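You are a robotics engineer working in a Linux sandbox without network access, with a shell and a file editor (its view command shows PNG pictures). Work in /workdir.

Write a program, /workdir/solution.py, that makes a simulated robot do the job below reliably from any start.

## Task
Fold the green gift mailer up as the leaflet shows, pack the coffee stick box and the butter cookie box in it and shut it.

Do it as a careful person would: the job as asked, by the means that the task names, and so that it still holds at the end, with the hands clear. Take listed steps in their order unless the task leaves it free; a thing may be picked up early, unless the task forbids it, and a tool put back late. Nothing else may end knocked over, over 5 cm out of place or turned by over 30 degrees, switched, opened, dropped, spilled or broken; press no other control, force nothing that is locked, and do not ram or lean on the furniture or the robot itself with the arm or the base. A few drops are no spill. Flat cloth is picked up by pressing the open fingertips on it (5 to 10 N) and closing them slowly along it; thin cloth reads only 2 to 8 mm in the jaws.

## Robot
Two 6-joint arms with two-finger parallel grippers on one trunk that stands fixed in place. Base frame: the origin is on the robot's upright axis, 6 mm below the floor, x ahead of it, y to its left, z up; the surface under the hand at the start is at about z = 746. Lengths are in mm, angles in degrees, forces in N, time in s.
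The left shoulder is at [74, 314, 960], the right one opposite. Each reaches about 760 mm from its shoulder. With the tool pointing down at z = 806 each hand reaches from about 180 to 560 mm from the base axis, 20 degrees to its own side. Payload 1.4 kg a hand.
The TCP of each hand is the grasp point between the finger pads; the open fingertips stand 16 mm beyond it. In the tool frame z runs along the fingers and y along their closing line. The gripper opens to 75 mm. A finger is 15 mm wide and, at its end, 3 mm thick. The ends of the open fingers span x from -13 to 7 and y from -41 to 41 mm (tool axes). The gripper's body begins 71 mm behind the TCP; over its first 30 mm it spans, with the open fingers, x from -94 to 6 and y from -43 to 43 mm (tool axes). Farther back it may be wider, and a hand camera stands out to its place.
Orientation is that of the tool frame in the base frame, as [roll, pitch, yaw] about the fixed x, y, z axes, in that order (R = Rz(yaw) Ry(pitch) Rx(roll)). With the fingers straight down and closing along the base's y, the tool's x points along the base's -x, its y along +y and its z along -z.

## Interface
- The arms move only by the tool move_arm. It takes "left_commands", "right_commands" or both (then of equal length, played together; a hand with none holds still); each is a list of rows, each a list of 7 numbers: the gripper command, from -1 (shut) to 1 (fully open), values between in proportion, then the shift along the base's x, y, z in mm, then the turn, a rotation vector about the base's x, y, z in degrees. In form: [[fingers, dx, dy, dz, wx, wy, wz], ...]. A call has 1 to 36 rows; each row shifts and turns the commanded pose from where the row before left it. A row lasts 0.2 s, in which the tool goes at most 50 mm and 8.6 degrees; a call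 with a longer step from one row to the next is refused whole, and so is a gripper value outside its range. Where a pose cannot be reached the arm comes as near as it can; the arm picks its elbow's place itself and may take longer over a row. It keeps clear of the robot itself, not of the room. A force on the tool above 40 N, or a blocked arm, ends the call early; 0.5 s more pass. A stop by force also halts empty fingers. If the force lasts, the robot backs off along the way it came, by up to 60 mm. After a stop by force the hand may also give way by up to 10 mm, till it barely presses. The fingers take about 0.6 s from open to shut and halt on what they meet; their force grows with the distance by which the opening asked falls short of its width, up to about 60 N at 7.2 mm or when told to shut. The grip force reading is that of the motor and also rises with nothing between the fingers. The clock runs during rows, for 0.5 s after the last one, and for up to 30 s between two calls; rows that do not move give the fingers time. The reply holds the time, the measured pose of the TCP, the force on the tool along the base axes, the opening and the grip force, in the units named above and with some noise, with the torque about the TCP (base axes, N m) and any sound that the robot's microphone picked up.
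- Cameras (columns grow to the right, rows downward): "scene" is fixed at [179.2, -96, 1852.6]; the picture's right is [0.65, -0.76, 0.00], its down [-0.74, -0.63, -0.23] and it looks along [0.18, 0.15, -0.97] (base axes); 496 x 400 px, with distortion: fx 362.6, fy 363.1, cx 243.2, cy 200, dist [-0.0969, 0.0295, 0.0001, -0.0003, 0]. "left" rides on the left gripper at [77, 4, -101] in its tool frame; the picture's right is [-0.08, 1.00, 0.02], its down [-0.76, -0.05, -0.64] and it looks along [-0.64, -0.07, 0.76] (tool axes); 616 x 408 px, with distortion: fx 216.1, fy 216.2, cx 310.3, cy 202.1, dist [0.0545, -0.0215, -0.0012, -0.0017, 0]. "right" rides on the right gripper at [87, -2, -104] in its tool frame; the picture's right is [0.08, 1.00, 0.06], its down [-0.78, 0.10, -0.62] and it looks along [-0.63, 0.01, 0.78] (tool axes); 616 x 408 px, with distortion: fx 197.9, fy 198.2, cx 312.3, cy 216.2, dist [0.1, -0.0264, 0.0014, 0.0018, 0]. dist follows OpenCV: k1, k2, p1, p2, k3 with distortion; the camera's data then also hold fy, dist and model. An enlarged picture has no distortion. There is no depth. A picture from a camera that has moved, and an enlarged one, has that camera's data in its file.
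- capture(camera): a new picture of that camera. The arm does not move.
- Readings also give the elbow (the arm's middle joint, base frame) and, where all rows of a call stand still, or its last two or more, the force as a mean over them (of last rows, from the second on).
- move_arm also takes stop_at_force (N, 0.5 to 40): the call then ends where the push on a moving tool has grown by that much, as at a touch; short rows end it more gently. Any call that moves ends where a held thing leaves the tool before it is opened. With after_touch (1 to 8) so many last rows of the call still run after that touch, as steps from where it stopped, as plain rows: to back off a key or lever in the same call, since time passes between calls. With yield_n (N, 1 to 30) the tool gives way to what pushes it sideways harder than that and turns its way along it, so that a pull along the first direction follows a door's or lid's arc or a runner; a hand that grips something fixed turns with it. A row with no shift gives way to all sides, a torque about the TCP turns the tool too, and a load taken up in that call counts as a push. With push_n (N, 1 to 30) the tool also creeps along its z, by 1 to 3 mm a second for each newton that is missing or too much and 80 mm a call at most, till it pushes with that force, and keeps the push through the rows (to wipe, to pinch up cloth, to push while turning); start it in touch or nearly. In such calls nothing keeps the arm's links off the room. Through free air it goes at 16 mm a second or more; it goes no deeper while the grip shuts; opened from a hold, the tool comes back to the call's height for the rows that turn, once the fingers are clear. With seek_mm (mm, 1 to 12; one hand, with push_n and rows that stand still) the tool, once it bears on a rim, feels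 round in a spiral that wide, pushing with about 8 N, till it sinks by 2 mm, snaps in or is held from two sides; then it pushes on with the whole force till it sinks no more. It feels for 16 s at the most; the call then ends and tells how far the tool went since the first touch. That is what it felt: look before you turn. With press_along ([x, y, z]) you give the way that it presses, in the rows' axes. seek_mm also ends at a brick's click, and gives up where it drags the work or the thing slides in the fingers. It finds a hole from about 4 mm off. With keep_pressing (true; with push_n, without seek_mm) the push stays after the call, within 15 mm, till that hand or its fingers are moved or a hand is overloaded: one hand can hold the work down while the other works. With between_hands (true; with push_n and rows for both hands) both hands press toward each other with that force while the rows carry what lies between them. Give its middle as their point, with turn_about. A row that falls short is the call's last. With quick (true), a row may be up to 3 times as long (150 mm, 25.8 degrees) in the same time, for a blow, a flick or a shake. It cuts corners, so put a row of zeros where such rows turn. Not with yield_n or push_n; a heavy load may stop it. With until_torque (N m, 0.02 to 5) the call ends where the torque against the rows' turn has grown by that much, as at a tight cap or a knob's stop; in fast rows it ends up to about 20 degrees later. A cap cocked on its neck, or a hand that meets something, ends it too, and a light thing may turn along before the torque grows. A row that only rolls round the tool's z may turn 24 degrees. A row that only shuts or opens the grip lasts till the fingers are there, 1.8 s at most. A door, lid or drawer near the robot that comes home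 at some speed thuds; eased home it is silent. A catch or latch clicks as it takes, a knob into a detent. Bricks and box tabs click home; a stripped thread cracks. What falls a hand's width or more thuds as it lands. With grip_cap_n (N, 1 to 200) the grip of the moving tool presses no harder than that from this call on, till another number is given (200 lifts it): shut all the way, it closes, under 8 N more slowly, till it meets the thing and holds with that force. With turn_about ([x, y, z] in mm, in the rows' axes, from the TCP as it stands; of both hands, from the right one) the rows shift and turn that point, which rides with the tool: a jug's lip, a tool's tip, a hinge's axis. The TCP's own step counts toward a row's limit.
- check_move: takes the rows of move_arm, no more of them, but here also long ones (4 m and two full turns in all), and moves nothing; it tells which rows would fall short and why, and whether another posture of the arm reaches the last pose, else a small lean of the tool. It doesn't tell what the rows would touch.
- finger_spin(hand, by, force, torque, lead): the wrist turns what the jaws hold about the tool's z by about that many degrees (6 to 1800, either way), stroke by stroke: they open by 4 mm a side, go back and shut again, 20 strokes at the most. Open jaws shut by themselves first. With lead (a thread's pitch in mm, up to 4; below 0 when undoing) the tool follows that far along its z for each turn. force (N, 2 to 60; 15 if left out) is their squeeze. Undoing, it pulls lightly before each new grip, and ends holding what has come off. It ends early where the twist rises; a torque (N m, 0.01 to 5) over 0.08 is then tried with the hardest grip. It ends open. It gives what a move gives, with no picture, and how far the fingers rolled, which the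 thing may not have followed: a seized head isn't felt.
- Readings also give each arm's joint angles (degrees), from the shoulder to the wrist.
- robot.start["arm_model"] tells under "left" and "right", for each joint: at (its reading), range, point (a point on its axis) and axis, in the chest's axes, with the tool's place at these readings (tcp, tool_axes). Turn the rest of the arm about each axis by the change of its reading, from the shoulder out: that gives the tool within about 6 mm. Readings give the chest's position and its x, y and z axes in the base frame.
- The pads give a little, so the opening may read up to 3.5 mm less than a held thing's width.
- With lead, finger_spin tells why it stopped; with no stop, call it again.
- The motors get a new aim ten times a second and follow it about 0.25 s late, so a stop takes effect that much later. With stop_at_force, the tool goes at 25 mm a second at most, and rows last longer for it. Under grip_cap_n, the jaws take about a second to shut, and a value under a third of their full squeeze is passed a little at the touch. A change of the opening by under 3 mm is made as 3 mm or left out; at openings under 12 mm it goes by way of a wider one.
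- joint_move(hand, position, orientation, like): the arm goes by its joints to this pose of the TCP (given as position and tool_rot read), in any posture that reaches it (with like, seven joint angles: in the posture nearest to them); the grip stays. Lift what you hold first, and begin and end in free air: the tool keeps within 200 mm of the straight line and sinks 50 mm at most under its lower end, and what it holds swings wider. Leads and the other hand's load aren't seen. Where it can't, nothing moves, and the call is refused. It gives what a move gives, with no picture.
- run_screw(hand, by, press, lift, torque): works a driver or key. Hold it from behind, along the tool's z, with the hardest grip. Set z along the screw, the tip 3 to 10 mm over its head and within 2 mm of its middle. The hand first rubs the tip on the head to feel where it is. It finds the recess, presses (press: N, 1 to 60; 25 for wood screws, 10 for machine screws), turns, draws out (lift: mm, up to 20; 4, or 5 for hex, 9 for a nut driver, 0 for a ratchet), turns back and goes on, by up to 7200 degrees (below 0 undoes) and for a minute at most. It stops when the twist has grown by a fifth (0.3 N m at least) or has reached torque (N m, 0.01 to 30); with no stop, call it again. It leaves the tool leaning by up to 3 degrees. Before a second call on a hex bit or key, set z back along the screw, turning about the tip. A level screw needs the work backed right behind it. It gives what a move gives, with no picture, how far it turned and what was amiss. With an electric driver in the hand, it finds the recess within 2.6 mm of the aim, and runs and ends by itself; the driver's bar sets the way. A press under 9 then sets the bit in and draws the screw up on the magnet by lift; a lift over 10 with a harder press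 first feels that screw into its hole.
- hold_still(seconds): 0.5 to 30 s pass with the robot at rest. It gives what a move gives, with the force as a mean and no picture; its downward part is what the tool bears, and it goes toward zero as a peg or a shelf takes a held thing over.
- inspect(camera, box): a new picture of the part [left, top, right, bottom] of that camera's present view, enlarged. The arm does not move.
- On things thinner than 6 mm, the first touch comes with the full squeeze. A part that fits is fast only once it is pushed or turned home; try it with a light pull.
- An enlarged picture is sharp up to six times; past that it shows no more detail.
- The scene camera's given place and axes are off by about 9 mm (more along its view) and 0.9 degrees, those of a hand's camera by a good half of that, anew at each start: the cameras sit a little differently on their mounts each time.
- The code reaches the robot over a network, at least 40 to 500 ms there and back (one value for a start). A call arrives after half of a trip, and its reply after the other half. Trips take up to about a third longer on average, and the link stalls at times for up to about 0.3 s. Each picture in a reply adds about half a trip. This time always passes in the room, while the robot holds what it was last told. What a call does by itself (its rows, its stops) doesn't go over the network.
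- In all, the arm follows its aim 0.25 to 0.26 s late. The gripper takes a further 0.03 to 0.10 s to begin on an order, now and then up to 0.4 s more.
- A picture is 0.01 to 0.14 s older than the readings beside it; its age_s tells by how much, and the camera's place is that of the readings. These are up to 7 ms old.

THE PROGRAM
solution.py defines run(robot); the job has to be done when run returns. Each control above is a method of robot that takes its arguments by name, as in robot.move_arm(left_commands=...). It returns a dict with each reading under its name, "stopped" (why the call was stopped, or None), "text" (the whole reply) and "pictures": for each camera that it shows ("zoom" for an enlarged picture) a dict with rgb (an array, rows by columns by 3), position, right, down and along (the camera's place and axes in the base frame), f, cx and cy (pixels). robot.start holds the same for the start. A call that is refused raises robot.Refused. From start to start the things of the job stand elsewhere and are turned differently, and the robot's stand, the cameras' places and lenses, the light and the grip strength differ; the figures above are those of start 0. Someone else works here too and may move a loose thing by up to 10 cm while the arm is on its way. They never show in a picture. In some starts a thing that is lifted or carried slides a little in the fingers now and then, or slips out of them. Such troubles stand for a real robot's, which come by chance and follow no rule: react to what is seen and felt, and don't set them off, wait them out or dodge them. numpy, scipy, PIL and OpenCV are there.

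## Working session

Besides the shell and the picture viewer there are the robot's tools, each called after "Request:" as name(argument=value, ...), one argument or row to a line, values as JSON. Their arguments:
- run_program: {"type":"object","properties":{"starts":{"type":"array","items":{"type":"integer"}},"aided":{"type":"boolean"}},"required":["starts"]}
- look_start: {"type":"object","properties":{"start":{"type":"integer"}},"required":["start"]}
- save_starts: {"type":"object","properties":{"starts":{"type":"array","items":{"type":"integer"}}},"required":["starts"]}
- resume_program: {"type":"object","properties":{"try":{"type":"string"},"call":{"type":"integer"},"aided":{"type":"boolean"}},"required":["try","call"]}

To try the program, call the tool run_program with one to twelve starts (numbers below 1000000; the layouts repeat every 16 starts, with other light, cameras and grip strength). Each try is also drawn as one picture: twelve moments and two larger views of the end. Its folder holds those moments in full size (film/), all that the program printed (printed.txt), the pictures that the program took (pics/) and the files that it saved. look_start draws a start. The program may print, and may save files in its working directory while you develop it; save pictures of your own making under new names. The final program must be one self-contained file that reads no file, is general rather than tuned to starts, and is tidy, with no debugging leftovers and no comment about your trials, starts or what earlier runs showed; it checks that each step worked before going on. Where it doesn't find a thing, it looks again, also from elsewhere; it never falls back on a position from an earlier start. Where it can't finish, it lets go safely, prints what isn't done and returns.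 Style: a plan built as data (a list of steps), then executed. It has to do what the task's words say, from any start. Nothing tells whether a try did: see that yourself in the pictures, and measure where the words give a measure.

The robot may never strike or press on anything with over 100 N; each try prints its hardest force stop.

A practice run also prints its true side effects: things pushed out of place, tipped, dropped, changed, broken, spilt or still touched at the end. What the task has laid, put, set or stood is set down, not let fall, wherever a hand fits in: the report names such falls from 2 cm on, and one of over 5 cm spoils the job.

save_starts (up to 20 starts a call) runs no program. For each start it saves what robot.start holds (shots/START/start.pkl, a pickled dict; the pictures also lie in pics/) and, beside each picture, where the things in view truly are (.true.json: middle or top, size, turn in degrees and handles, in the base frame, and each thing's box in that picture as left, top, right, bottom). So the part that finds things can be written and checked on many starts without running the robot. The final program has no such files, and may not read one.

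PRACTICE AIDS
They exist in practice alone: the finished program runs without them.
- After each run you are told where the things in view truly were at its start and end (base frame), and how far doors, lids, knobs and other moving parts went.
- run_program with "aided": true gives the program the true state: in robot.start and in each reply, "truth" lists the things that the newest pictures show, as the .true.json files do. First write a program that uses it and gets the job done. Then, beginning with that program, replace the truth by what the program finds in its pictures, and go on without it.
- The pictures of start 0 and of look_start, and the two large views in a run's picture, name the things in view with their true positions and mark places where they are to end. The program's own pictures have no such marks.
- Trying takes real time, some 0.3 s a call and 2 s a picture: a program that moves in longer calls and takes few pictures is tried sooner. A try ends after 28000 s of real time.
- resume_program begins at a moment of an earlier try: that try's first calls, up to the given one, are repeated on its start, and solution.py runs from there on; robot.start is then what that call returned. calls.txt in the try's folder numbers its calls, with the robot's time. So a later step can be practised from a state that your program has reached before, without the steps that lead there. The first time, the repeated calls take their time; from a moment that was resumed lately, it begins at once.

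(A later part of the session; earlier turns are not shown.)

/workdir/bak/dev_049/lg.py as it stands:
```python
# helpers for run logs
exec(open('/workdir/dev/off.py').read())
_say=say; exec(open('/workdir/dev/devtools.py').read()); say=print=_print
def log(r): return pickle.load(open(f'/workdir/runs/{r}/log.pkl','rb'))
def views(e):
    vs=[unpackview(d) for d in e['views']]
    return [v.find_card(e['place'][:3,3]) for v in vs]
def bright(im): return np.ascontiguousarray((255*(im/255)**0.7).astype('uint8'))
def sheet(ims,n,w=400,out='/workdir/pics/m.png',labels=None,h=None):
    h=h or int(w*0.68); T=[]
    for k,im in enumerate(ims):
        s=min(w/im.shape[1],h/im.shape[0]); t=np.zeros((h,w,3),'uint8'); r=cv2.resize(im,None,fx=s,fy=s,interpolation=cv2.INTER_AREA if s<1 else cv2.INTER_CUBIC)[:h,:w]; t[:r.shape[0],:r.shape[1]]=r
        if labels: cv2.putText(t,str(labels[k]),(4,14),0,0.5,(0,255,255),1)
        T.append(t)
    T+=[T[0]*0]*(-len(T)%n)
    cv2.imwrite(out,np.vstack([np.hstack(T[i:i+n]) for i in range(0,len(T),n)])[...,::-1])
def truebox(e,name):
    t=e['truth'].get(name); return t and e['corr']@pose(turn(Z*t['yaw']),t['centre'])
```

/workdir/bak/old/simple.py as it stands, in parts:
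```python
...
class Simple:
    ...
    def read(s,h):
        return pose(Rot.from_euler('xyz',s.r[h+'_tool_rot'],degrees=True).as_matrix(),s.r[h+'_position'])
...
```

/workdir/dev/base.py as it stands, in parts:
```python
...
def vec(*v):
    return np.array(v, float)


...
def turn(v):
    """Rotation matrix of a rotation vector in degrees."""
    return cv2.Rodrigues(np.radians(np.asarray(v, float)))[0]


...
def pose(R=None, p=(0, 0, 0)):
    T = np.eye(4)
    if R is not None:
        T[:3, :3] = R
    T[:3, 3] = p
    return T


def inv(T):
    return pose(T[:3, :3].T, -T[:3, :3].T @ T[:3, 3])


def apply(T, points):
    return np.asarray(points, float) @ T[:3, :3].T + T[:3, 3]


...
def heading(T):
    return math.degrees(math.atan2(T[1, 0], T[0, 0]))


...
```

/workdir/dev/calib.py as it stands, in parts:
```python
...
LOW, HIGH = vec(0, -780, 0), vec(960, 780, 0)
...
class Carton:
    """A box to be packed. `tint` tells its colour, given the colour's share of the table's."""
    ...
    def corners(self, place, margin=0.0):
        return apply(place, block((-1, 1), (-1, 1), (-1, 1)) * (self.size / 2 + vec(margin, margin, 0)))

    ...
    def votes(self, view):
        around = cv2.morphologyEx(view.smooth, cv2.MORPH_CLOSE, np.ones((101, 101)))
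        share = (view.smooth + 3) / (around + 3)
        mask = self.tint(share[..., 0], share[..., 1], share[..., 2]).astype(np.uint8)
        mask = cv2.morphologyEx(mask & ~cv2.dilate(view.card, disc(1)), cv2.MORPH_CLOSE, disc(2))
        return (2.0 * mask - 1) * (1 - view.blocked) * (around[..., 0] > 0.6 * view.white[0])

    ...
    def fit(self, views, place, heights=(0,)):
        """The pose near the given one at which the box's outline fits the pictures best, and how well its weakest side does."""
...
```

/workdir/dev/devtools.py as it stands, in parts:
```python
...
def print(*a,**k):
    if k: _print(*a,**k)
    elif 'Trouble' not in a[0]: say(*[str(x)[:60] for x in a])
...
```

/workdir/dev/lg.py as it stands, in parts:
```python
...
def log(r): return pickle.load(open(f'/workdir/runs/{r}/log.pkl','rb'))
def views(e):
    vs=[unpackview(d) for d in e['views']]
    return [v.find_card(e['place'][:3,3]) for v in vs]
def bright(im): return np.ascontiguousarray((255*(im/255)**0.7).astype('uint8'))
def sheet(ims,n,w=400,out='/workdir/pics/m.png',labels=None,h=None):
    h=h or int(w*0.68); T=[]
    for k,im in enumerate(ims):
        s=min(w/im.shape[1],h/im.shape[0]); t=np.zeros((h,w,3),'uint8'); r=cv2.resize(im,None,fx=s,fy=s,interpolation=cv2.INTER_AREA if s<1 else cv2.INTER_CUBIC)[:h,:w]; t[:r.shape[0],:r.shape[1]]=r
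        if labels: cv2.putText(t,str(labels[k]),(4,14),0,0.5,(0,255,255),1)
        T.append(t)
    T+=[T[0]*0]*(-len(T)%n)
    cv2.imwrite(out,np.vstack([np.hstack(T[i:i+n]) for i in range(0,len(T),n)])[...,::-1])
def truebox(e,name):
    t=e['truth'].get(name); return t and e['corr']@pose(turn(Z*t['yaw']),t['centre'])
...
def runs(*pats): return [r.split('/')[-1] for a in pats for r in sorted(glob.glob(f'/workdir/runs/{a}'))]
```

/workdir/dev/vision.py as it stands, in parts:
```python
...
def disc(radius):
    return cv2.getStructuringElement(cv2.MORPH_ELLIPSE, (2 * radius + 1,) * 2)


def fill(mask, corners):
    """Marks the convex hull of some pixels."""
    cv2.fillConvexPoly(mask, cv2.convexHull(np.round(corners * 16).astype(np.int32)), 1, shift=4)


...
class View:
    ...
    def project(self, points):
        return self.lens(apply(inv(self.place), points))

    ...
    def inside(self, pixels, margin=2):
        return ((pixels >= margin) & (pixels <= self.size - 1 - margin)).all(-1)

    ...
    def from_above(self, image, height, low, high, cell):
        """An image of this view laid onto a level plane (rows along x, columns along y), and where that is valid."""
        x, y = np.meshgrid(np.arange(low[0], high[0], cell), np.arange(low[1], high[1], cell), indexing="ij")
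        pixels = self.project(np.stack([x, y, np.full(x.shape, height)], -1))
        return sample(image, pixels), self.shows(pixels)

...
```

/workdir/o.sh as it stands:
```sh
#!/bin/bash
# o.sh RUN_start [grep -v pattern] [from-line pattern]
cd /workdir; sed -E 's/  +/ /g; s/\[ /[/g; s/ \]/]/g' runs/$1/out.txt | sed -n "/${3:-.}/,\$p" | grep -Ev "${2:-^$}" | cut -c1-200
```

```bash
cd /workdir && cat > /tmp/s1.py <<'E'
exec(open('/workdir/dev/lg.py').read())
ims,L=[],[]
for s in (56,58,61,63):
    r=f'050_start{s}'
    e=[e for e in log(r) if e['tag']=='survey'][0]
    for k,t in e['truth'].items():
        if 'box' in k: print(s,k,t)
    vs=views(e)
    T=truebox(e,'coffee stick box')
    print(T[:3,3],heading(T))
    for v in vs:
        p=v.project(T[:3,3]).astype(int)
        if v.inside(p,5):
            im=np.pad(v.rgb,((60,60),(60,60),(0,0)))[p[1]+60-45:p[1]+60+45,p[0]+60-60:p[0]+60+60]
            ims.append(bright(im)); L.append(s)
sheet(ims,4,360,labels=L)
E
python3 /tmp/s1.py
```

```text
56 coffee stick box {'name': 'coffee stick box', 'centre': [491.0, 416.0, 742.0], 'size': [125.0, 46.0, 19.0], 'yaw': -50.0, 'tilt': 0, 'foot_top_z': [732.0, 751.0]}
56 butter cookie box {'name': 'butter cookie box', 'centre': [354.0, -275.0, 742.0], 'size': [115.0, 44.0, 19.0], 'yaw': 48.0, 'tilt': 0, 'foot_top_z': [732.0, 751.0]}
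[491.9 397.1 752. ] -49.52493268197161
58 coffee stick box {'name': 'coffee stick box', 'centre': [418.0, 221.0, 758.0], 'size': [125.0, 46.0, 19.0], 'yaw': 95.0, 'tilt': 0, 'foot_top_z': [748.0, 767.0]}
58 butter cookie box {'name': 'butter cookie box', 'centre': [390.0, -391.0, 758.0], 'size': [115.0, 44.0, 19.0], 'yaw': 34.0, 'tilt': 0, 'foot_top_z': [748.0, 767.0]}
[384.5 227.7 752. ] 95.61061640834097
61 coffee stick box {'name': 'coffee stick box', 'centre': [515.0, 337.0, 742.0], 'size': [125.0, 46.0, 19.0], 'yaw': -44.0, 'tilt': 0, 'foot_top_z': [732.0, 751.0]}
61 butter cookie box {'name': 'butter cookie box', 'centre': [521.0, -323.0, 742.0], 'size': [115.0, 44.0, 19.0], 'yaw': -14.0, 'tilt': 0, 'foot_top_z': [732.0, 751.0]}
[519.7 334.3 752. ] -43.554735126154775
63 coffee stick box {'name': 'coffee stick box', 'centre': [484.0, 309.0, 758.0], 'size': [125.0, 46.0, 19.0], 'yaw': -63.0, 'tilt': 0, 'foot_top_z': [749.0, 768.0]}
63 butter cookie box {'name': 'butter cookie box', 'centre': [377.0, -385.0, 758.0], 'size': [115.0, 44.0, 19.0], 'yaw': -45.0, 'tilt': 0, 'foot_top_z': [749.0, 768.0]}
[483.5 309.7 752. ] -63.90803827854516
```

View /workdir/pics/m.png

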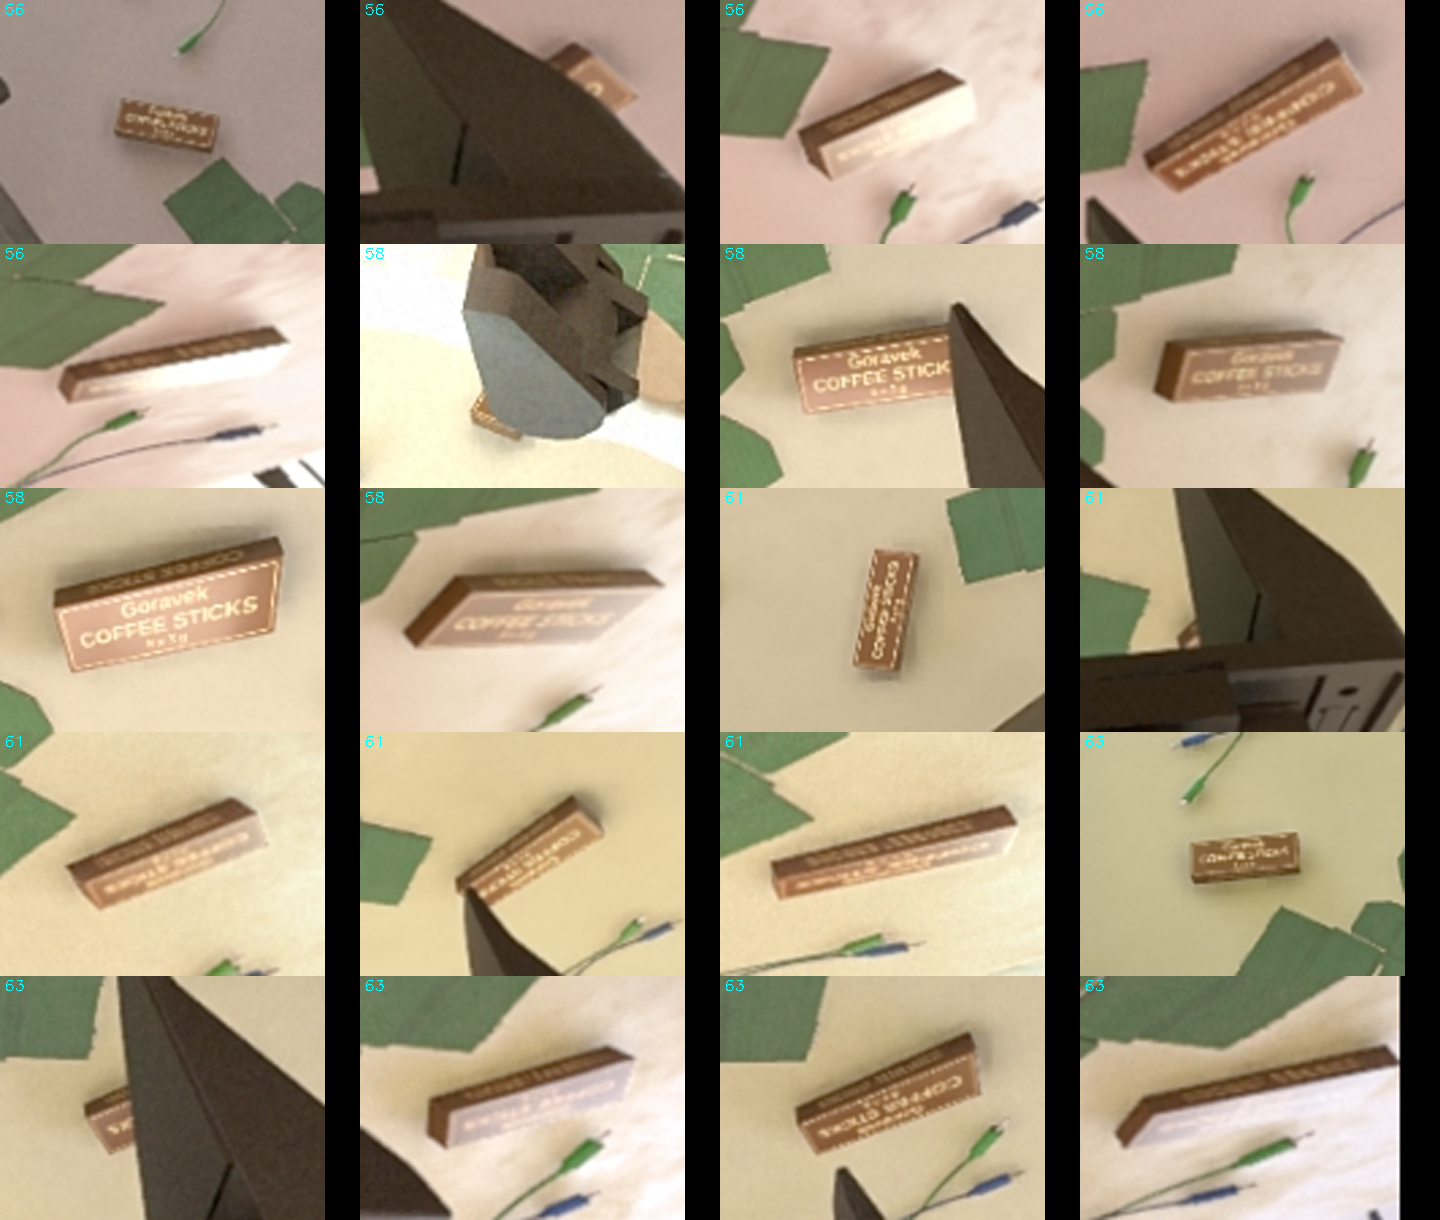

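```bash
cd /workdir && sed -n 1,60p dev/calib.py; cat /tmp/b1.py; cat dev/devtools.py
```

```text
# ---------------------------------------------------------------- finding the blank and calibrating on it

BEFORE = vec(420, 0, 744)
LOW, HIGH = vec(0, -780, 0), vec(960, 780, 0)


def best_cover(votes, outlines, cell, yaws):
    """Where on a map from above flat outlines cover the most votes, with none in a rim round them, and how well (1 at best)."""
    middle = (np.vstack(outlines).min(0) + np.vstack(outlines).max(0)) / 2
    radius = int(np.linalg.norm(np.vstack(outlines) - middle, axis=1).max() / cell) + 5
    votes, best = np.pad(votes.astype(np.float32), radius), (None, -np.inf)
    for yaw in yaws:
        T = pose(turn(Z * yaw)) @ pose(p=-middle)
        shape = np.zeros((2 * radius + 1,) * 2, np.uint8)
        for outline in outlines:
            fill(shape, apply(T, outline)[:, 1::-1] / cell + radius)
        template = (2.0 * shape - cv2.dilate(shape, disc(4))).astype(np.float32)
        _, score, _, (column, row) = cv2.minMaxLoc(cv2.matchTemplate(votes, template / np.abs(template).sum(), cv2.TM_CCORR))
        if score > best[1]:
            best = (pose(p=LOW + cell * vec(row, column, 0)) @ T, score)
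    return best


def spot_blank(view):
    """The flat blank's rough pose in one picture, and how well it fits."""
    card, valid = view.from_above(view.find_card(BEFORE).card, BEFORE[2], LOW, HIGH, 5)
    place, score = best_cover((2.0 * card - 1) * valid, [panel.outline for panel in PANELS.values()], 5, range(-180, 180, 4))
    return pose(p=BEFORE * Z) @ place, score


def fit_to_blank(view, place):
    """Corrects a view's place by the flat blank that it shows. Gives the share of edges that fit, and the certainty."""
    sighting = Sighting([view.find_card(place[:3, 3])], place, {})
    sighting.search({}, False)
    view.place = place @ inv(sighting.place) @ view.place
    return fit_camera(view, frames(place, {}), [15, 15, 15, 4, 4, 4])


def find_fingertip(view, tip, root):
    """The pixel of the dark finger's end near `tip`, if it stands before something plain; `root` lies farther up the finger."""
    length = np.linalg.norm(tip - root)
    ahead = (tip - root) / length
    across = vec(-ahead[1], ahead[0])
    a, b = length * np.mgrid[-1.2:0.9:0.01, -1.2:1.2:0.01]
    light = sample(view.smooth, tip + a[..., None] * ahead + b[..., None] * across)[..., 1]
    darkest, ground = np.percentile(light, (4, 60))
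    count, labels, stats, _ = cv2.connectedComponentsWithStats((light < (darkest + ground) / 2).astype(np.uint8))
    if count < 2 or ground < darkest + 60:
        return None
    finger = labels == 1 + stats[1:, cv2.CC_STAT_AREA].argmax()
    end = a[finger].max()
    if end > 0.7 * length or not finger[0].any() or np.ptp(b[finger & (a > end - 0.25 * length)]) > 0.6 * length:
        return None
    return tip + end * ahead + b[finger & (a > end - 0.1 * length)].mean() * across


def place_eye(body, side):
    """Finds the camera's place on a hand from where it sees the open fingertips. Tells whether it saw both."""
exec(open('/workdir/dev/lg.py').read())
import glob
CS=[Carton('coffee stick box',(125,46,19),brown),Carton('butter cookie box',(115,44,19),yellow)]
last=[]
def say(*a): last[:]=a
def err(P,Q): return np.r_[apply(inv(P),Q[:3,3])[:2],(heading(Q)-heading(P)+90)%180-90]
np.set_printoptions(precision=2)
for r in sorted(sum([glob.glob(f'/workdir/runs/{a}') for a in sys.argv[1:] if a!='s'],[])):
    r=r.split('/')[-1]; seen=0
    for e in log(r):
        if e['tag']=='survey' and not seen:
            vs=views(e); seen=1
            for c in CS:
                out=[]
                for V in [vs]+[[v] for v in vs]:
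                    ok=c.find(V,742.5); Q=pose(turn(Z*last[3]),last[2]); d=err(truebox(e,c.name),Q)
                    out.append(f"{'+' if ok else '-'}{np.linalg.norm(d):.0f}({last[4]:.2f},{last[5]:.2f})")
                print(r,c.name[:3],*out)
        if e['tag']=='carton':
            c=[c for c in CS if c.name==e['more'][0]][0]; vs=views(e); Q,sc=c.fit(vs,e['more'][1]); P=truebox(e,c.name)
            print(r,e['n'],c.name[:3],err(P,Q) if P is not None else None,c.outline_fit(vs,Q),'false',np.array([c.fit(vs,e['more'][1]@pose(p=d))[1] for d in ((30,0,0),(-30,0,0),(0,25,0),(50,50,0))]))
if 's' in sys.argv:
  for m in range(48):
    st,_,_=layout(m); _,P0,T=layout(m%16)
    class R: start=st
    b=Body(R); v=b.cameras['scene']
    for a in b.arms.values(): v.block(a.pieces(a.tool)+[SHOULDER_BEAM],5)
    P,sc=spot_blank(v); sh,_=fit_to_blank(v,P); out=[]
    for c in CS:
        t=T.get(c.name)
        if not t: continue
        B=P@inv(P0)@pose(turn(Z*t['yaw']),t['centre'])
        if v.shows(v.project(c.corners(B,10))[None]).all():
            ok=c.find([v],742.5); d=err(B,pose(turn(Z*last[3]),last[2])); out.append(f"{c.name[:3]}{'+' if ok else '-'}{np.linalg.norm(d):.0f}({last[4]:.2f},{last[5]:.2f})")
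    print(m,*out,end=' | ')


import pickle, time, base64, zlib, traceback
np.set_printoptions(precision=1,suppress=True,linewidth=200)
_OUT=None; DEV={'truth':{},'n':0,'log':[],'t0':time.time(),'troubles':0,'step':None,'try':0,'pics':{}}
STOP_AT=None; MAX_TROUBLE=2; MAX_TRY={}
def say(*a):
    global _OUT
    if _OUT is None: _OUT=open('out.txt','w')
    print(f"[{DEV['n']}]",*[round(float(x),2) if isinstance(x,(float,np.floating)) else x for x in a],file=_OUT,flush=True)
STD=('position','tool_rot','contact_force','ft_torque','opening','gripper_force','joint angles','elbow','mean force','axes','z of','time','text','pictures','stopped','truth','taken','enlarged')
class Stop(Exception): pass
class Spy:
    def __init__(s,robot): s._r=robot; s.start=robot.start; s.Refused=robot.Refused
    def __getattr__(s,n):
        f=getattr(s._r,n)
        def g(**k):
            r=f(**k); DEV['n']+=1
            if n not in('inspect','capture'):
                ex={k:v for k,v in r.items() if not k.endswith(STD)}
                if r['stopped'] or ex: say('NOTE',r['stopped'],ex)
                DEV['fresh']=False
            else:
                if not DEV.get('fresh'): DEV['truth']={}
                DEV['fresh']=True
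                DEV['truth'].update({t['name'].replace('green gift mailer','').strip():t for t in r.get('truth') or []})
            return r
        return g
SHORT={'front wall':'front','back wall':'back','tuck flap':'tuck','lid':'lid'}
for _s in SIDES: SHORT.update({f'{_s} outer wall':f'{_s} outer',f'{_s} wall top':f'{_s} top',f'{_s} inner wall':f'{_s} inner',f'{_s} lid wing':f'{_s} wing',f'{_s} front ear':f'{_s} front ear',f'{_s} back ear':f'{_s} back ear'})
def nick(n): return n.replace('left ','L').replace('right ','R').replace('front ear','fe').replace('back ear','be')
def brief(A): return ' '.join(f"{nick(n)}={A[n]:.0f}" for n in CREASES if n in A)
def true_angles(T): return {SHORT[n]:t['now'] for n,t in T.items() if n in SHORT}
def true_place(T):
    m=T['']; P=pose(turn(Z*(m['yaw']+90)),m['centre'])
    A,B=[vec(0,0),vec(4,0)*0],[m['centre'][:2]]*2
    pl=frames(np.eye(4),true_angles(T))
    for n,t in T.items():
        if n in SHORT and all(a in true_angles(T) for a in ancestors(SHORT[n])) and ('outer' in n or n in('front wall','back wall') or 'top' in n or 'inner' in n):
            A.append(apply(pl[SHORT[n]],PANELS[SHORT[n]].pivot)[:2]); B.append(t['pivot'][:2])
    A,B=np.array(A),np.array(B)
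    if len(A)>3:
        a,b=A-A.mean(0),B-B.mean(0); h=math.degrees(math.atan2((a[:,0]*b[:,1]-a[:,1]*b[:,0]).sum(),(a*b).sum()))
        R=turn(Z*h); P=pose(R,(*(B.mean(0)-R[:2,:2]@A.mean(0)),m['centre'][2]))
    return P
def anchor(job):
    if '' in DEV['truth']: job.corr=job.place@inv(true_place(DEV['truth']))
def packview(v): return dict(png=cv2.imencode('.png',v.rgb)[1],blocked=np.packbits(v.blocked),white=v.white,**{k:getattr(v,k) for k in('size','f','centre','dist','widest','place')})
def unpackview(d):
    v=object.__new__(View); v.__dict__.update(d); v.rgb=cv2.imdecode(d['png'],1); v.smooth=cv2.GaussianBlur(v.rgb.astype(np.float32),(0,0),0.7)
    v.blocked=np.unpackbits(d['blocked'])[:v.rgb.shape[0]*v.rgb.shape[1]].reshape(v.rgb.shape[:2]); return v
def record(job,tag,views,*more):
    DEV['log'].append(dict(tag=tag,n=DEV['n'],views=[packview(v) for v in views],truth=dict(DEV['truth']),place=job.place,angles=dict(job.angles),unsure=dict(job.unsure),corr=getattr(job,'corr',None),more=more))
def judge(job,sighting,share):
    vs=[copy.copy(v) for v in sighting.views]
    for v,g in zip(vs,sighting.given): v.place=g
    record(job,'look',vs,sighting.place,dict(sighting.angles),share); T=DEV['truth']; A=true_angles(T)
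    err=twist_between(job.corr@true_place(T),sighting.place)[[0,1,2,5]] if '' in T and hasattr(job,'corr') else None
    say('LOOK',share,'moved',twist_between(job.place,sighting.place)[[0,1,5]],'err',err,*([f"tilt {T['']['tilt']}"] if T.get('',{}).get('tilt') else []),
        *[f"{nick(n)} {a:.0f}/{A.get(n,np.nan):.0f}"+('' if n in job.unsure else '!') for n,a in sighting.angles.items() if n in job.unsure or abs(A.get(n,a)-a)>5])
def judge_box(job,c,place,score):
    t=DEV['truth'].get(c.name); err=None
    if t and hasattr(job,'corr'):
        P=job.corr@pose(turn(Z*t['yaw']),t['centre']); err=np.r_[apply(inv(P),place[:3,3]),(heading(place)-heading(P)+90)%180-90]
    say('BOX',c.name[:6],score,apply(inv(job.place),place[:3,3]),'err',err,t and t.get('tilt'))
def peek(job,tag,*cams):
    vs=[job.body.view(c,corners_of(frames(job.place,{})) if c=='scene' else None) for c in (*cams,'scene')]
    record(job,tag,vs); T=DEV['truth']
    moved=twist_between(job.place,job.corr@true_place(T))[[0,1,2,5]] if '' in T and hasattr(job,'corr') else None
    say('PEEK',tag,'moved',moved,'tilt',T.get('',{}).get('tilt'),brief({n:a for n,a in true_angles(T).items() if abs(a-job.angles[n])>3}))
def troubled(job,trouble):
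    say('TROUBLE',trouble); peek(job,'trouble',*SIDES); DEV['troubles']+=1
    if DEV['troubles']>MAX_TROUBLE: raise Stop()
def plain(o):
    if isinstance(o,dict): return {k:plain(v) for k,v in o.items()}
    if isinstance(o,(list,tuple)): return type(o)(plain(v) for v in o)
    if isinstance(o,Spy): return None
    if callable(o) and hasattr(o,'__name__'): return {'__f':o.__name__}
    if isinstance(o,View): return {'__c':'View',**{k:v for k,v in o.__dict__.items() if k not in('rgb','smooth','card','votes')}}
    if isinstance(o,Table): return {'__c':'Table','shape':o.shape,'free':(o.room>0).astype(np.uint8)}
    if type(o).__name__ in globals() and hasattr(o,'__dict__'): return {'__c':type(o).__name__,**plain(o.__dict__)}
    return o
def unplain(o):
    if isinstance(o,(list,tuple)): return type(o)(unplain(v) for v in o)
    if isinstance(o,dict):
        if '__f' in o: return globals()[o['__f']]
        d={k:unplain(v) for k,v in o.items() if k!='__c'}
        if '__c' in o:
            x=object.__new__(globals()[o['__c']]); x.__dict__.update(d)
            if o['__c']=='Table': x.room=x.distances(x.free)
            return x
        return d
    return o
def keep(job,step):
    k=PLAN.index(step); DEV['try']=DEV['try']+1 if DEV['step']==k else 1; DEV['step']=k
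    job.body.wait(0.5); r=job.body.reply
    open(f"ck_{DEV['n']}.pkl",'wb').write(zlib.compress(pickle.dumps(dict(job=plain(job),step=step.name,n=DEV['n'],key=(r['time'],*r['left_position'],*r['right_position'])))))
    say('STEP',k,step.name,'try',DEV['try'],'time',r['time'],'real',round(time.time()-DEV['t0']))
    if (STOP_AT and STOP_AT in step.name) or any(w in step.name and DEV['try']>m for w,m in MAX_TRY.items()): raise Stop()
def restore(robot):
    r=robot.start; key=np.array((r['time'],*r['left_position'],*r['right_position']))
    d=min((pickle.loads(zlib.decompress(base64.b64decode(c))) for c in CKS),key=lambda d:np.abs((np.array(d['key'])-key)*(.1,1,1,1,1,1,1)).sum())
    job=unplain(d['job']); job.body.robot=robot; job.body.take(r); DEV['n']=d['n']; say('RESUMED',np.array(d['key'])-key)
    return job,[s.name for s in PLAN].index(d['step'])
def patch(job): pass
_print=print
def print(*a,**k):
    if k: _print(*a,**k)
    elif 'Trouble' not in a[0]: say(*[str(x)[:60] for x in a])
def run(robot):
    robot=Spy(robot)
    try:
        job,k=(Job(robot),0) if 'arm_model' in robot.start and robot.start['time']==0 else restore(robot)
        patch(job); execute(job,PLAN[k:])
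    except Stop: say('STOPPED')
    except Exception: say(traceback.format_exc())
    say('END real',round(time.time()-DEV['t0']))
    pickle.dump(DEV['log'],open('log.pkl','wb'))
```

```bash
cd /workdir && cat > /tmp/b2.py <<'E'
exec(open('/workdir/dev/lg.py').read())
np.set_printoptions(precision=2)
CS=[Carton('coffee stick box',(125,46,19),brown),Carton('butter cookie box',(115,44,19),yellow)]
def err(P,Q): return np.r_[apply(inv(P),Q[:3,3])[:2],(heading(Q)-heading(P)+90)%180-90]
def candidates(self,views,table,count=5):
    cell=3; total,seen=0,0
    for view in views:
        light,valid=view.from_above(np.log(view.smooth+12),table+self.size[2],LOW,HIGH,cell)
        gx,gy=np.gradient(light,axis=(0,1))
        g=((gx+1j*gy)**2).sum(2)
        valid=cv2.erode(valid.astype(np.uint8),disc(1))
        total,seen=total+valid*g/(np.abs(g)+0.06**2),seen+valid
    field=total/(seen+0.5)
    maps=[]
    for yaw in range(0,180,4):
        across=cv2.GaussianBlur((field*np.exp(-2j*np.radians(yaw))).real.astype(np.float32),(0,0),0.7)
        sides=[]
        c=apply(pose(turn(Z*yaw)),np.array([(1,-1,0),(1,1,0),(-1,1,0),(-1,-1,0)])*self.size/2)[:,1::-1]/cell+24
        for k in range(4):
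            line=cv2.line(np.zeros((49,49),np.uint8),*np.round(c[[k,(k+1)%4]]*16).astype(int),255,1,cv2.LINE_AA,4)
            sides.append((-1)**k*cv2.filter2D(across,-1,line/line.sum()))
        maps.append(np.min(sides,0)+np.mean(sides,0))
    worth,yaws=np.max(maps,0),np.argmax(maps,0)*4
    for _ in range(count):
        _,score,_,(j,i)=cv2.minMaxLoc(worth)
        cv2.circle(worth,(j,i),20,-9,-1)
        yield pose(turn(Z*yaws[i,j]),LOW+vec(i*cell,j*cell,table+self.size[2]/2)),score
def share(c,v,place):
    m=np.zeros_like(v.blocked); fill(m,v.project(c.corners(place,-2))); m=(m>0)
    ok=m&(v.blocked==0)
    return ok
for r in runs(*sys.argv[1:]):
    seen=0
    for e in log(r):
        if (e['tag']=='survey' and not seen) or e['tag']=='refind':
            vs=views(e); seen=1
            V={c.name:[c.votes(v) for v in vs] for c in CS}
            for c in CS:
                t0=time.time(); out=[]
                if truebox(e,c.name) is None: continue
                for P,sc in candidates(c,vs,742.5,4):
                    Q,f=c.fit(vs,P)
                    tag=''.join(k.name[2] for k in CS if truebox(e,k.name) is not None and np.linalg.norm(err(truebox(e,k.name),Q))<10) or '-'
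                    ms=[share(c,v,Q) for v in vs]
                    sh=[np.mean([(vv[m]>0).mean() for vv,m in zip(V[k.name],ms) if m.sum()>60] or [0]) for k in CS]
                    out.append(f"{tag} {sc:.2f} {f:.2f} {sh[0]:.2f}/{sh[1]:.2f} |")
                print(r[2:3]+r[9:],e['tag'][0],c.name[2],*out)
E
python3 /tmp/b2.py '050*' > /tmp/o1 & python3 /tmp/b2.py '049*' > /tmp/o2; wait; cat /tmp/o1 /tmp/o2
```

```text
049 s f f 1.05 0.21 0.84/0.44 | t 0.96 0.13 0.03/0.77 | - 0.34 -0.20 0.07/0.00 | - 0.28 0.06 0.10/0.00 |
049 s t t 1.18 0.40 0.00/0.84 | f 0.77 0.14 0.81/0.44 | - 0.37 -0.33 0.07/0.00 | - 0.31 -0.08 0.28/0.00 |
052 s f f 1.13 0.58 0.88/0.00 | t 0.78 -0.01 0.04/0.50 | - 0.56 -0.04 0.75/0.04 | - 0.44 -0.10 0.47/0.00 |
052 s t t 0.93 0.35 0.02/0.54 | f 0.87 -0.10 0.89/0.00 | - 0.50 -0.35 0.64/0.05 | - 0.44 0.05 0.47/0.19 |
053 s f f 1.08 0.67 0.86/0.27 | t 0.79 0.49 0.05/0.73 | - 0.41 -0.09 0.07/0.00 | - 0.36 -0.06 0.46/0.01 |
053 s t t 0.94 0.45 0.02/0.78 | f 0.82 -0.29 0.85/0.30 | - 0.44 0.03 0.05/0.00 | - 0.37 0.08 0.47/0.01 |
053 r f t 0.80 0.33 0.04/0.63 | f 0.49 -0.17 0.34/0.00 | - 0.37 -0.19 0.24/0.00 | - 0.36 -0.09 0.00/0.01 |
053 r t t 0.99 0.44 0.02/0.68 | - 0.34 -0.17 0.24/0.00 | - 0.27 -0.02 0.24/0.00 | - 0.23 -0.03 0.61/0.03 |
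053 r f t 1.01 0.17 0.04/0.67 | - 0.38 0.03 0.00/0.01 | - 0.34 -0.02 0.05/0.00 | - 0.31 -0.06 0.23/0.00 |
053 r t t 1.26 0.39 0.01/0.72 | - 0.35 -0.02 0.06/0.00 | - 0.31 -0.20 0.37/0.16 | - 0.29 -0.06 0.20/0.00 |
053 r f t 1.01 0.12 0.03/0.68 | - 0.35 0.04 0.00/0.00 | - 0.33 -0.07 0.06/0.00 | - 0.33 -0.05 0.21/0.00 |
053 r t t 1.28 0.34 0.01/0.73 | - 0.33 0.15 0.06/0.00 | - 0.32 -0.26 0.22/0.00 | - 0.31 -0.19 0.43/0.01 |
053 r f t 0.97 0.13 0.03/0.68 | - 0.37 0.01 0.00/0.01 | - 0.33 -0.05 0.05/0.00 | - 0.31 -0.22 0.24/0.00 |
053 r t t 1.26 0.39 0.01/0.73 | - 0.31 -0.31 0.05/0.00 | - 0.31 -0.05 0.45/0.01 | - 0.29 -0.26 0.23/0.00 |
054 s f f 1.14 0.57 0.83/0.01 | t 0.91 0.21 0.09/0.66 | - 0.51 -0.09 0.16/0.00 | - 0.40 -0.09 0.37/0.00 |
054 s t t 1.17 0.37 0.07/0.71 | f 0.70 -0.34 0.82/0.02 | - 0.52 -0.43 0.18/0.00 | - 0.39 0.06 0.34/0.00 |
054 r f f 1.03 0.48 0.94/0.00 | t 0.92 0.18 0.09/0.63 | - 0.48 -0.25 0.30/0.00 | - 0.45 -0.08 0.12/0.00 |
054 r t t 1.16 0.34 0.07/0.68 | f 0.76 -0.24 0.95/0.00 | - 0.52 -0.33 0.15/0.00 | - 0.44 -0.23 0.20/0.00 |
055 s f f 1.11 0.60 0.98/0.04 | t 0.96 0.30 0.06/0.68 | - 0.37 -0.07 0.20/0.00 | - 0.34 -0.18 0.00/0.00 |
055 s t t 1.21 0.32 0.01/0.75 | f 0.85 -0.03 1.00/0.04 | - 0.41 -0.14 0.21/0.00 | - 0.30 -0.12 0.00/0.00 |
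055 r f f 1.05 0.60 0.97/0.04 | t 0.95 0.35 0.02/0.71 | - 0.33 -0.11 0.00/0.00 | - 0.32 0.10 0.11/0.00 |
055 r t t 1.12 0.35 0.01/0.74 | f 0.84 -0.08 0.99/0.05 | - 0.32 -0.04 0.09/0.00 | - 0.31 -0.12 0.00/0.00 |
056 s f t 1.01 0.20 0.01/0.81 | f 0.93 0.47 0.59/0.27 | - 0.45 0.02 0.00/0.00 | - 0.41 -0.15 0.00/0.00 |
056 s t t 1.17 0.39 0.01/0.87 | f 0.58 -0.49 0.68/0.24 | - 0.43 -0.14 0.37/0.00 | - 0.42 -0.10 0.00/0.00 |
058 s f f 0.95 0.40 0.61/0.20 | t 0.89 0.26 0.00/0.87 | - 0.40 0.10 0.06/0.42 | - 0.33 -0.47 0.56/0.23 |
058 s t t 1.06 0.50 0.00/0.93 | - 0.73 0.09 0.55/0.21 | - 0.40 0.04 0.40/0.13 | - 0.40 -0.04 0.06/0.40 |
059 s f f 1.16 0.76 0.99/0.00 | t 0.81 0.36 0.36/0.64 | - 0.31 0.27 0.18/0.00 | - 0.27 -0.00 0.18/0.00 |
059 s t f 0.96 -0.32 0.98/0.00 | t 0.94 0.43 0.36/0.68 | - 0.34 -0.45 0.13/0.00 | - 0.29 -0.07 0.01/0.00 |
059 r f f 1.10 0.65 0.97/0.00 | t 0.81 0.37 0.30/0.67 | - 0.30 0.27 0.22/0.00 | - 0.26 -0.05 0.15/0.00 |
059 r t f 1.02 -0.13 0.99/0.00 | t 0.97 0.32 0.30/0.73 | - 0.36 -0.20 0.05/0.00 | - 0.28 -0.06 0.00/0.00 |
061 s f f 1.01 0.26 0.75/0.37 | t 0.90 0.40 0.05/0.79 | - 0.38 0.30 0.20/0.17 | - 0.38 -0.23 0.17/0.00 |
061 s t t 1.10 0.39 0.01/0.87 | f 0.76 -0.32 0.78/0.41 | - 0.38 -0.23 0.16/0.00 | - 0.36 0.02 0.70/0.04 |
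062 s f f 1.00 0.45 0.99/0.03 | t 0.81 0.05 0.12/0.69 | - 0.45 -0.30 0.15/0.00 | - 0.36 -0.30 0.46/0.20 |
062 s t t 1.00 0.30 0.09/0.74 | f 0.76 0.15 1.00/0.04 | - 0.48 0.02 0.11/0.00 | - 0.40 -0.28 0.69/0.11 |
063 s f t 0.99 0.26 0.04/0.84 | f 0.97 0.50 0.76/0.11 | - 0.38 0.03 0.05/0.00 | - 0.34 -0.03 0.45/0.10 |
063 s t t 1.07 0.51 0.02/0.91 | f 0.74 -0.42 0.78/0.12 | - 0.38 -0.07 0.06/0.00 | - 0.37 -0.20 0.45/0.11 |
90 s f f 1.13 0.69 0.87/0.08 | t 0.75 0.24 0.18/0.74 | - 0.43 0.22 0.03/0.00 | - 0.32 -0.25 0.48/0.01 |
90 s t t 1.03 0.36 0.17/0.83 | f 0.84 -0.29 0.87/0.09 | - 0.43 0.15 0.04/0.00 | - 0.35 -0.23 0.11/0.00 |
90 r f - 0.51 -0.18 0.20/0.03 | - 0.43 0.22 0.02/0.00 | - 0.32 -0.09 0.02/0.00 | - 0.31 0.03 0.15/0.00 |
90 r t - 0.42 0.10 0.03/0.00 | ft 0.40 -0.07 0.14/0.02 | - 0.34 -0.03 0.07/0.01 | - 0.32 -0.19 0.06/0.02 |
911 s f f 1.15 0.65 0.93/0.23 | t 0.74 0.39 0.37/0.54 | - 0.34 -0.31 0.14/0.00 | - 0.29 -0.36 0.14/0.00 |
911 s t t 0.96 0.46 0.37/0.57 | f 0.79 -0.45 0.93/0.26 | - 0.36 -0.23 0.14/0.00 | - 0.33 0.05 0.50/0.00 |
912 s f f 1.07 0.55 0.83/0.21 | t 1.01 0.38 0.13/0.77 | - 0.35 -0.21 0.03/0.00 | - 0.34 -0.14 0.00/0.00 |
912 s t t 1.16 0.41 0.08/0.85 | f 0.83 -0.51 0.85/0.23 | - 0.40 -0.09 0.00/0.00 | - 0.36 -0.25 0.04/0.00 |
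912 r f f 1.11 -0.13 0.81/0.02 | t 0.96 0.31 0.22/0.75 | - 0.37 -0.11 0.55/0.00 | - 0.33 -0.09 0.00/0.00 |
912 r t t 1.05 0.28 0.15/0.92 | f 0.73 -0.16 0.86/0.02 | - 0.45 -0.04 0.58/0.00 | - 0.38 -0.06 0.00/0.00 |
92 s f f 1.04 0.24 0.87/0.15 | t 0.92 0.03 0.13/0.78 | - 0.40 0.08 0.11/0.00 | - 0.33 -0.20 0.54/0.00 |
92 s t t 1.19 0.25 0.08/0.86 | f 0.82 -0.26 0.86/0.17 | - 0.38 0.04 0.10/0.00 | - 0.33 -0.14 0.49/0.00 |
92 r f t 0.86 0.04 0.13/0.77 | f 0.77 0.23 0.88/0.14 | - 0.38 0.26 0.11/0.00 | - 0.35 -0.07 0.22/0.00 |
92 r t t 1.06 0.07 0.09/0.86 | f 0.70 -0.08 0.87/0.16 | - 0.41 -0.11 0.22/0.00 | - 0.38 -0.09 0.14/0.00 |
93 s f f 1.05 0.68 0.79/0.39 | t 1.02 0.37 0.02/0.78 | - 0.42 -0.09 0.08/0.00 | - 0.35 -0.10 0.46/0.09 |
93 s t t 1.28 0.49 0.02/0.79 | - 0.83 -0.23 0.71/0.44 | - 0.37 -0.19 0.09/0.00 | - 0.31 -0.14 0.49/0.06 |
934 s f f 1.14 0.55 0.98/0.07 | t 0.91 0.05 0.06/0.79 | - 0.39 -0.67 0.00/0.00 | - 0.35 0.30 0.22/0.00 |
934 s t t 1.02 0.39 0.00/0.84 | f 0.80 -0.33 0.99/0.07 | - 0.45 0.33 0.23/0.00 | - 0.39 -0.00 0.32/0.02 |
94 s f f 1.11 0.46 0.83/0.12 | t 0.93 0.17 0.02/0.67 | - 0.43 -0.22 0.44/0.00 | - 0.35 -0.05 0.38/0.01 |
94 s t t 1.15 0.48 0.01/0.73 | f 0.81 -0.51 0.85/0.13 | - 0.38 0.01 0.47/0.00 | - 0.38 0.13 0.15/0.00 |
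99 s f f 1.25 0.51 0.84/0.00 | t 0.86 0.31 0.06/0.69 | - 0.38 -0.16 0.04/0.00 | - 0.34 0.03 0.13/0.00 |
99 s t t 0.96 0.34 0.02/0.73 | - 0.85 -0.23 0.78/0.00 | - 0.35 0.13 0.11/0.00 | - 0.34 -0.06 0.36/0.00 |
```

```bash
cd /workdir && ./o.sh 050_start53 'cal |^$' 'straighten the tray' | cut -c1-170
```

```text
[763] STEP 22 straighten the tray try 1 time 1127.0 real 1323
[763] off [17.5 -17.4 0.3]
[772] LOOK 0.74 moved [-3. 0.8 0.9] err [-0.6 -0.6 0. 0.2]
[772] off [3. -0.8 -0.9]
[773] STEP 23 pack the coffee box try 1 time 1139.7 real 1341
[778] BOX coffee 0.46 [43.2 393.6 8.] err [-0.7 -1.8 0. 0.1] 0
[782] load 45.0
[783] load 45.0
[787] LOOK 0.71 moved [0.1 0.8 0.] err [-0.6 0.2 0. 0.2]
[787] load 45.0
[790] load 45.0
[796] BOX coffee 0.8 [6. -1. 11.] err [1.4 -0.9 0. 0.2] 0
[801] LOOK 0.71 moved [-3.8 -0.3 0.1] err [0.3 0.4 0. -0.] lid -1/nan
[802] STEP 24 pack the cookie box try 1 time 1184.8 real 1388
[807] BOX butter 0.48 [155.4 -200.5 11.] err [1.4 -0.2 3. -0.1] 0
[813] load 42.5
[814] load 42.5
[818] LOOK 0.61 moved [-28.6 2.8 -27.1] err [-0. 0.8 0. -0.2]
[818] load 42.5
[823] load 42.5
[829] BOX butter 0.43 [2.9 11. 26.] err [16.3 -7.7 18. 0.2] 0
[834] LOOK 0.71 moved [71.6 175.3 -25.9] err [-1.8 -2.4 0. -0.2] lid 1/0
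[835] STEP 24 pack the cookie box try 2 time 1235.6 real 1454
[845] box butter cookie box [365. 21.1 752.] 65.0 0.6 0.44
[849] BOX butter 0.04 [95.8 -146.2 5.] err [7.9 -1.6 -3. 2.9] 0
[849] TROUBLE the butter cookie box is not where it was
[852] PEEK trouble moved [56.6 -44. 54. -4.7] tilt 90 
[856] STEP 24 pack the cookie box try 3 time 1267.6 real 1483
[866] box butter cookie box [363.8 18.2 752.] 64.8 0.7 0.39
[869] BOX butter 0.06 [92.9 -133.9 14.] err [-4.5 1.3 6. -3.1] 0
[869] TROUBLE the butter cookie box is not where it was
[872] PEEK trouble moved [57.8 -38. 54. -6.6] tilt 90 
[876] STEP 24 pack the cookie box try 4 time 1296.8 real 1506
[886] box butter cookie box [364.8 17.7 752.] 63.6 0.72 0.37
[889] BOX butter 0.04 [97.5 -149.1 2.] err [11.1 -1.5 -6. 2.7] 0
[889] TROUBLE the butter cookie box is not where it was
[892] PEEK trouble moved [58.1 -33.6 54. -8.2] tilt 90 
[896] STEP 24 pack the cookie box try 5 time 1326.0 real 1529
[906] box butter cookie box [364.8 17.3 752.] 64.0 0.72 0.39
[909] BOX butter 0.07 [97. -147.1 2.] err [9.2 -1. -6. 0.7] 0
[909] TROUBLE the butter cookie box is not where it was
[912] PEEK trouble moved [58.1 -33.6 54. -8.2] tilt 90 
[912] STOPPED
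[912] END real 1546
```

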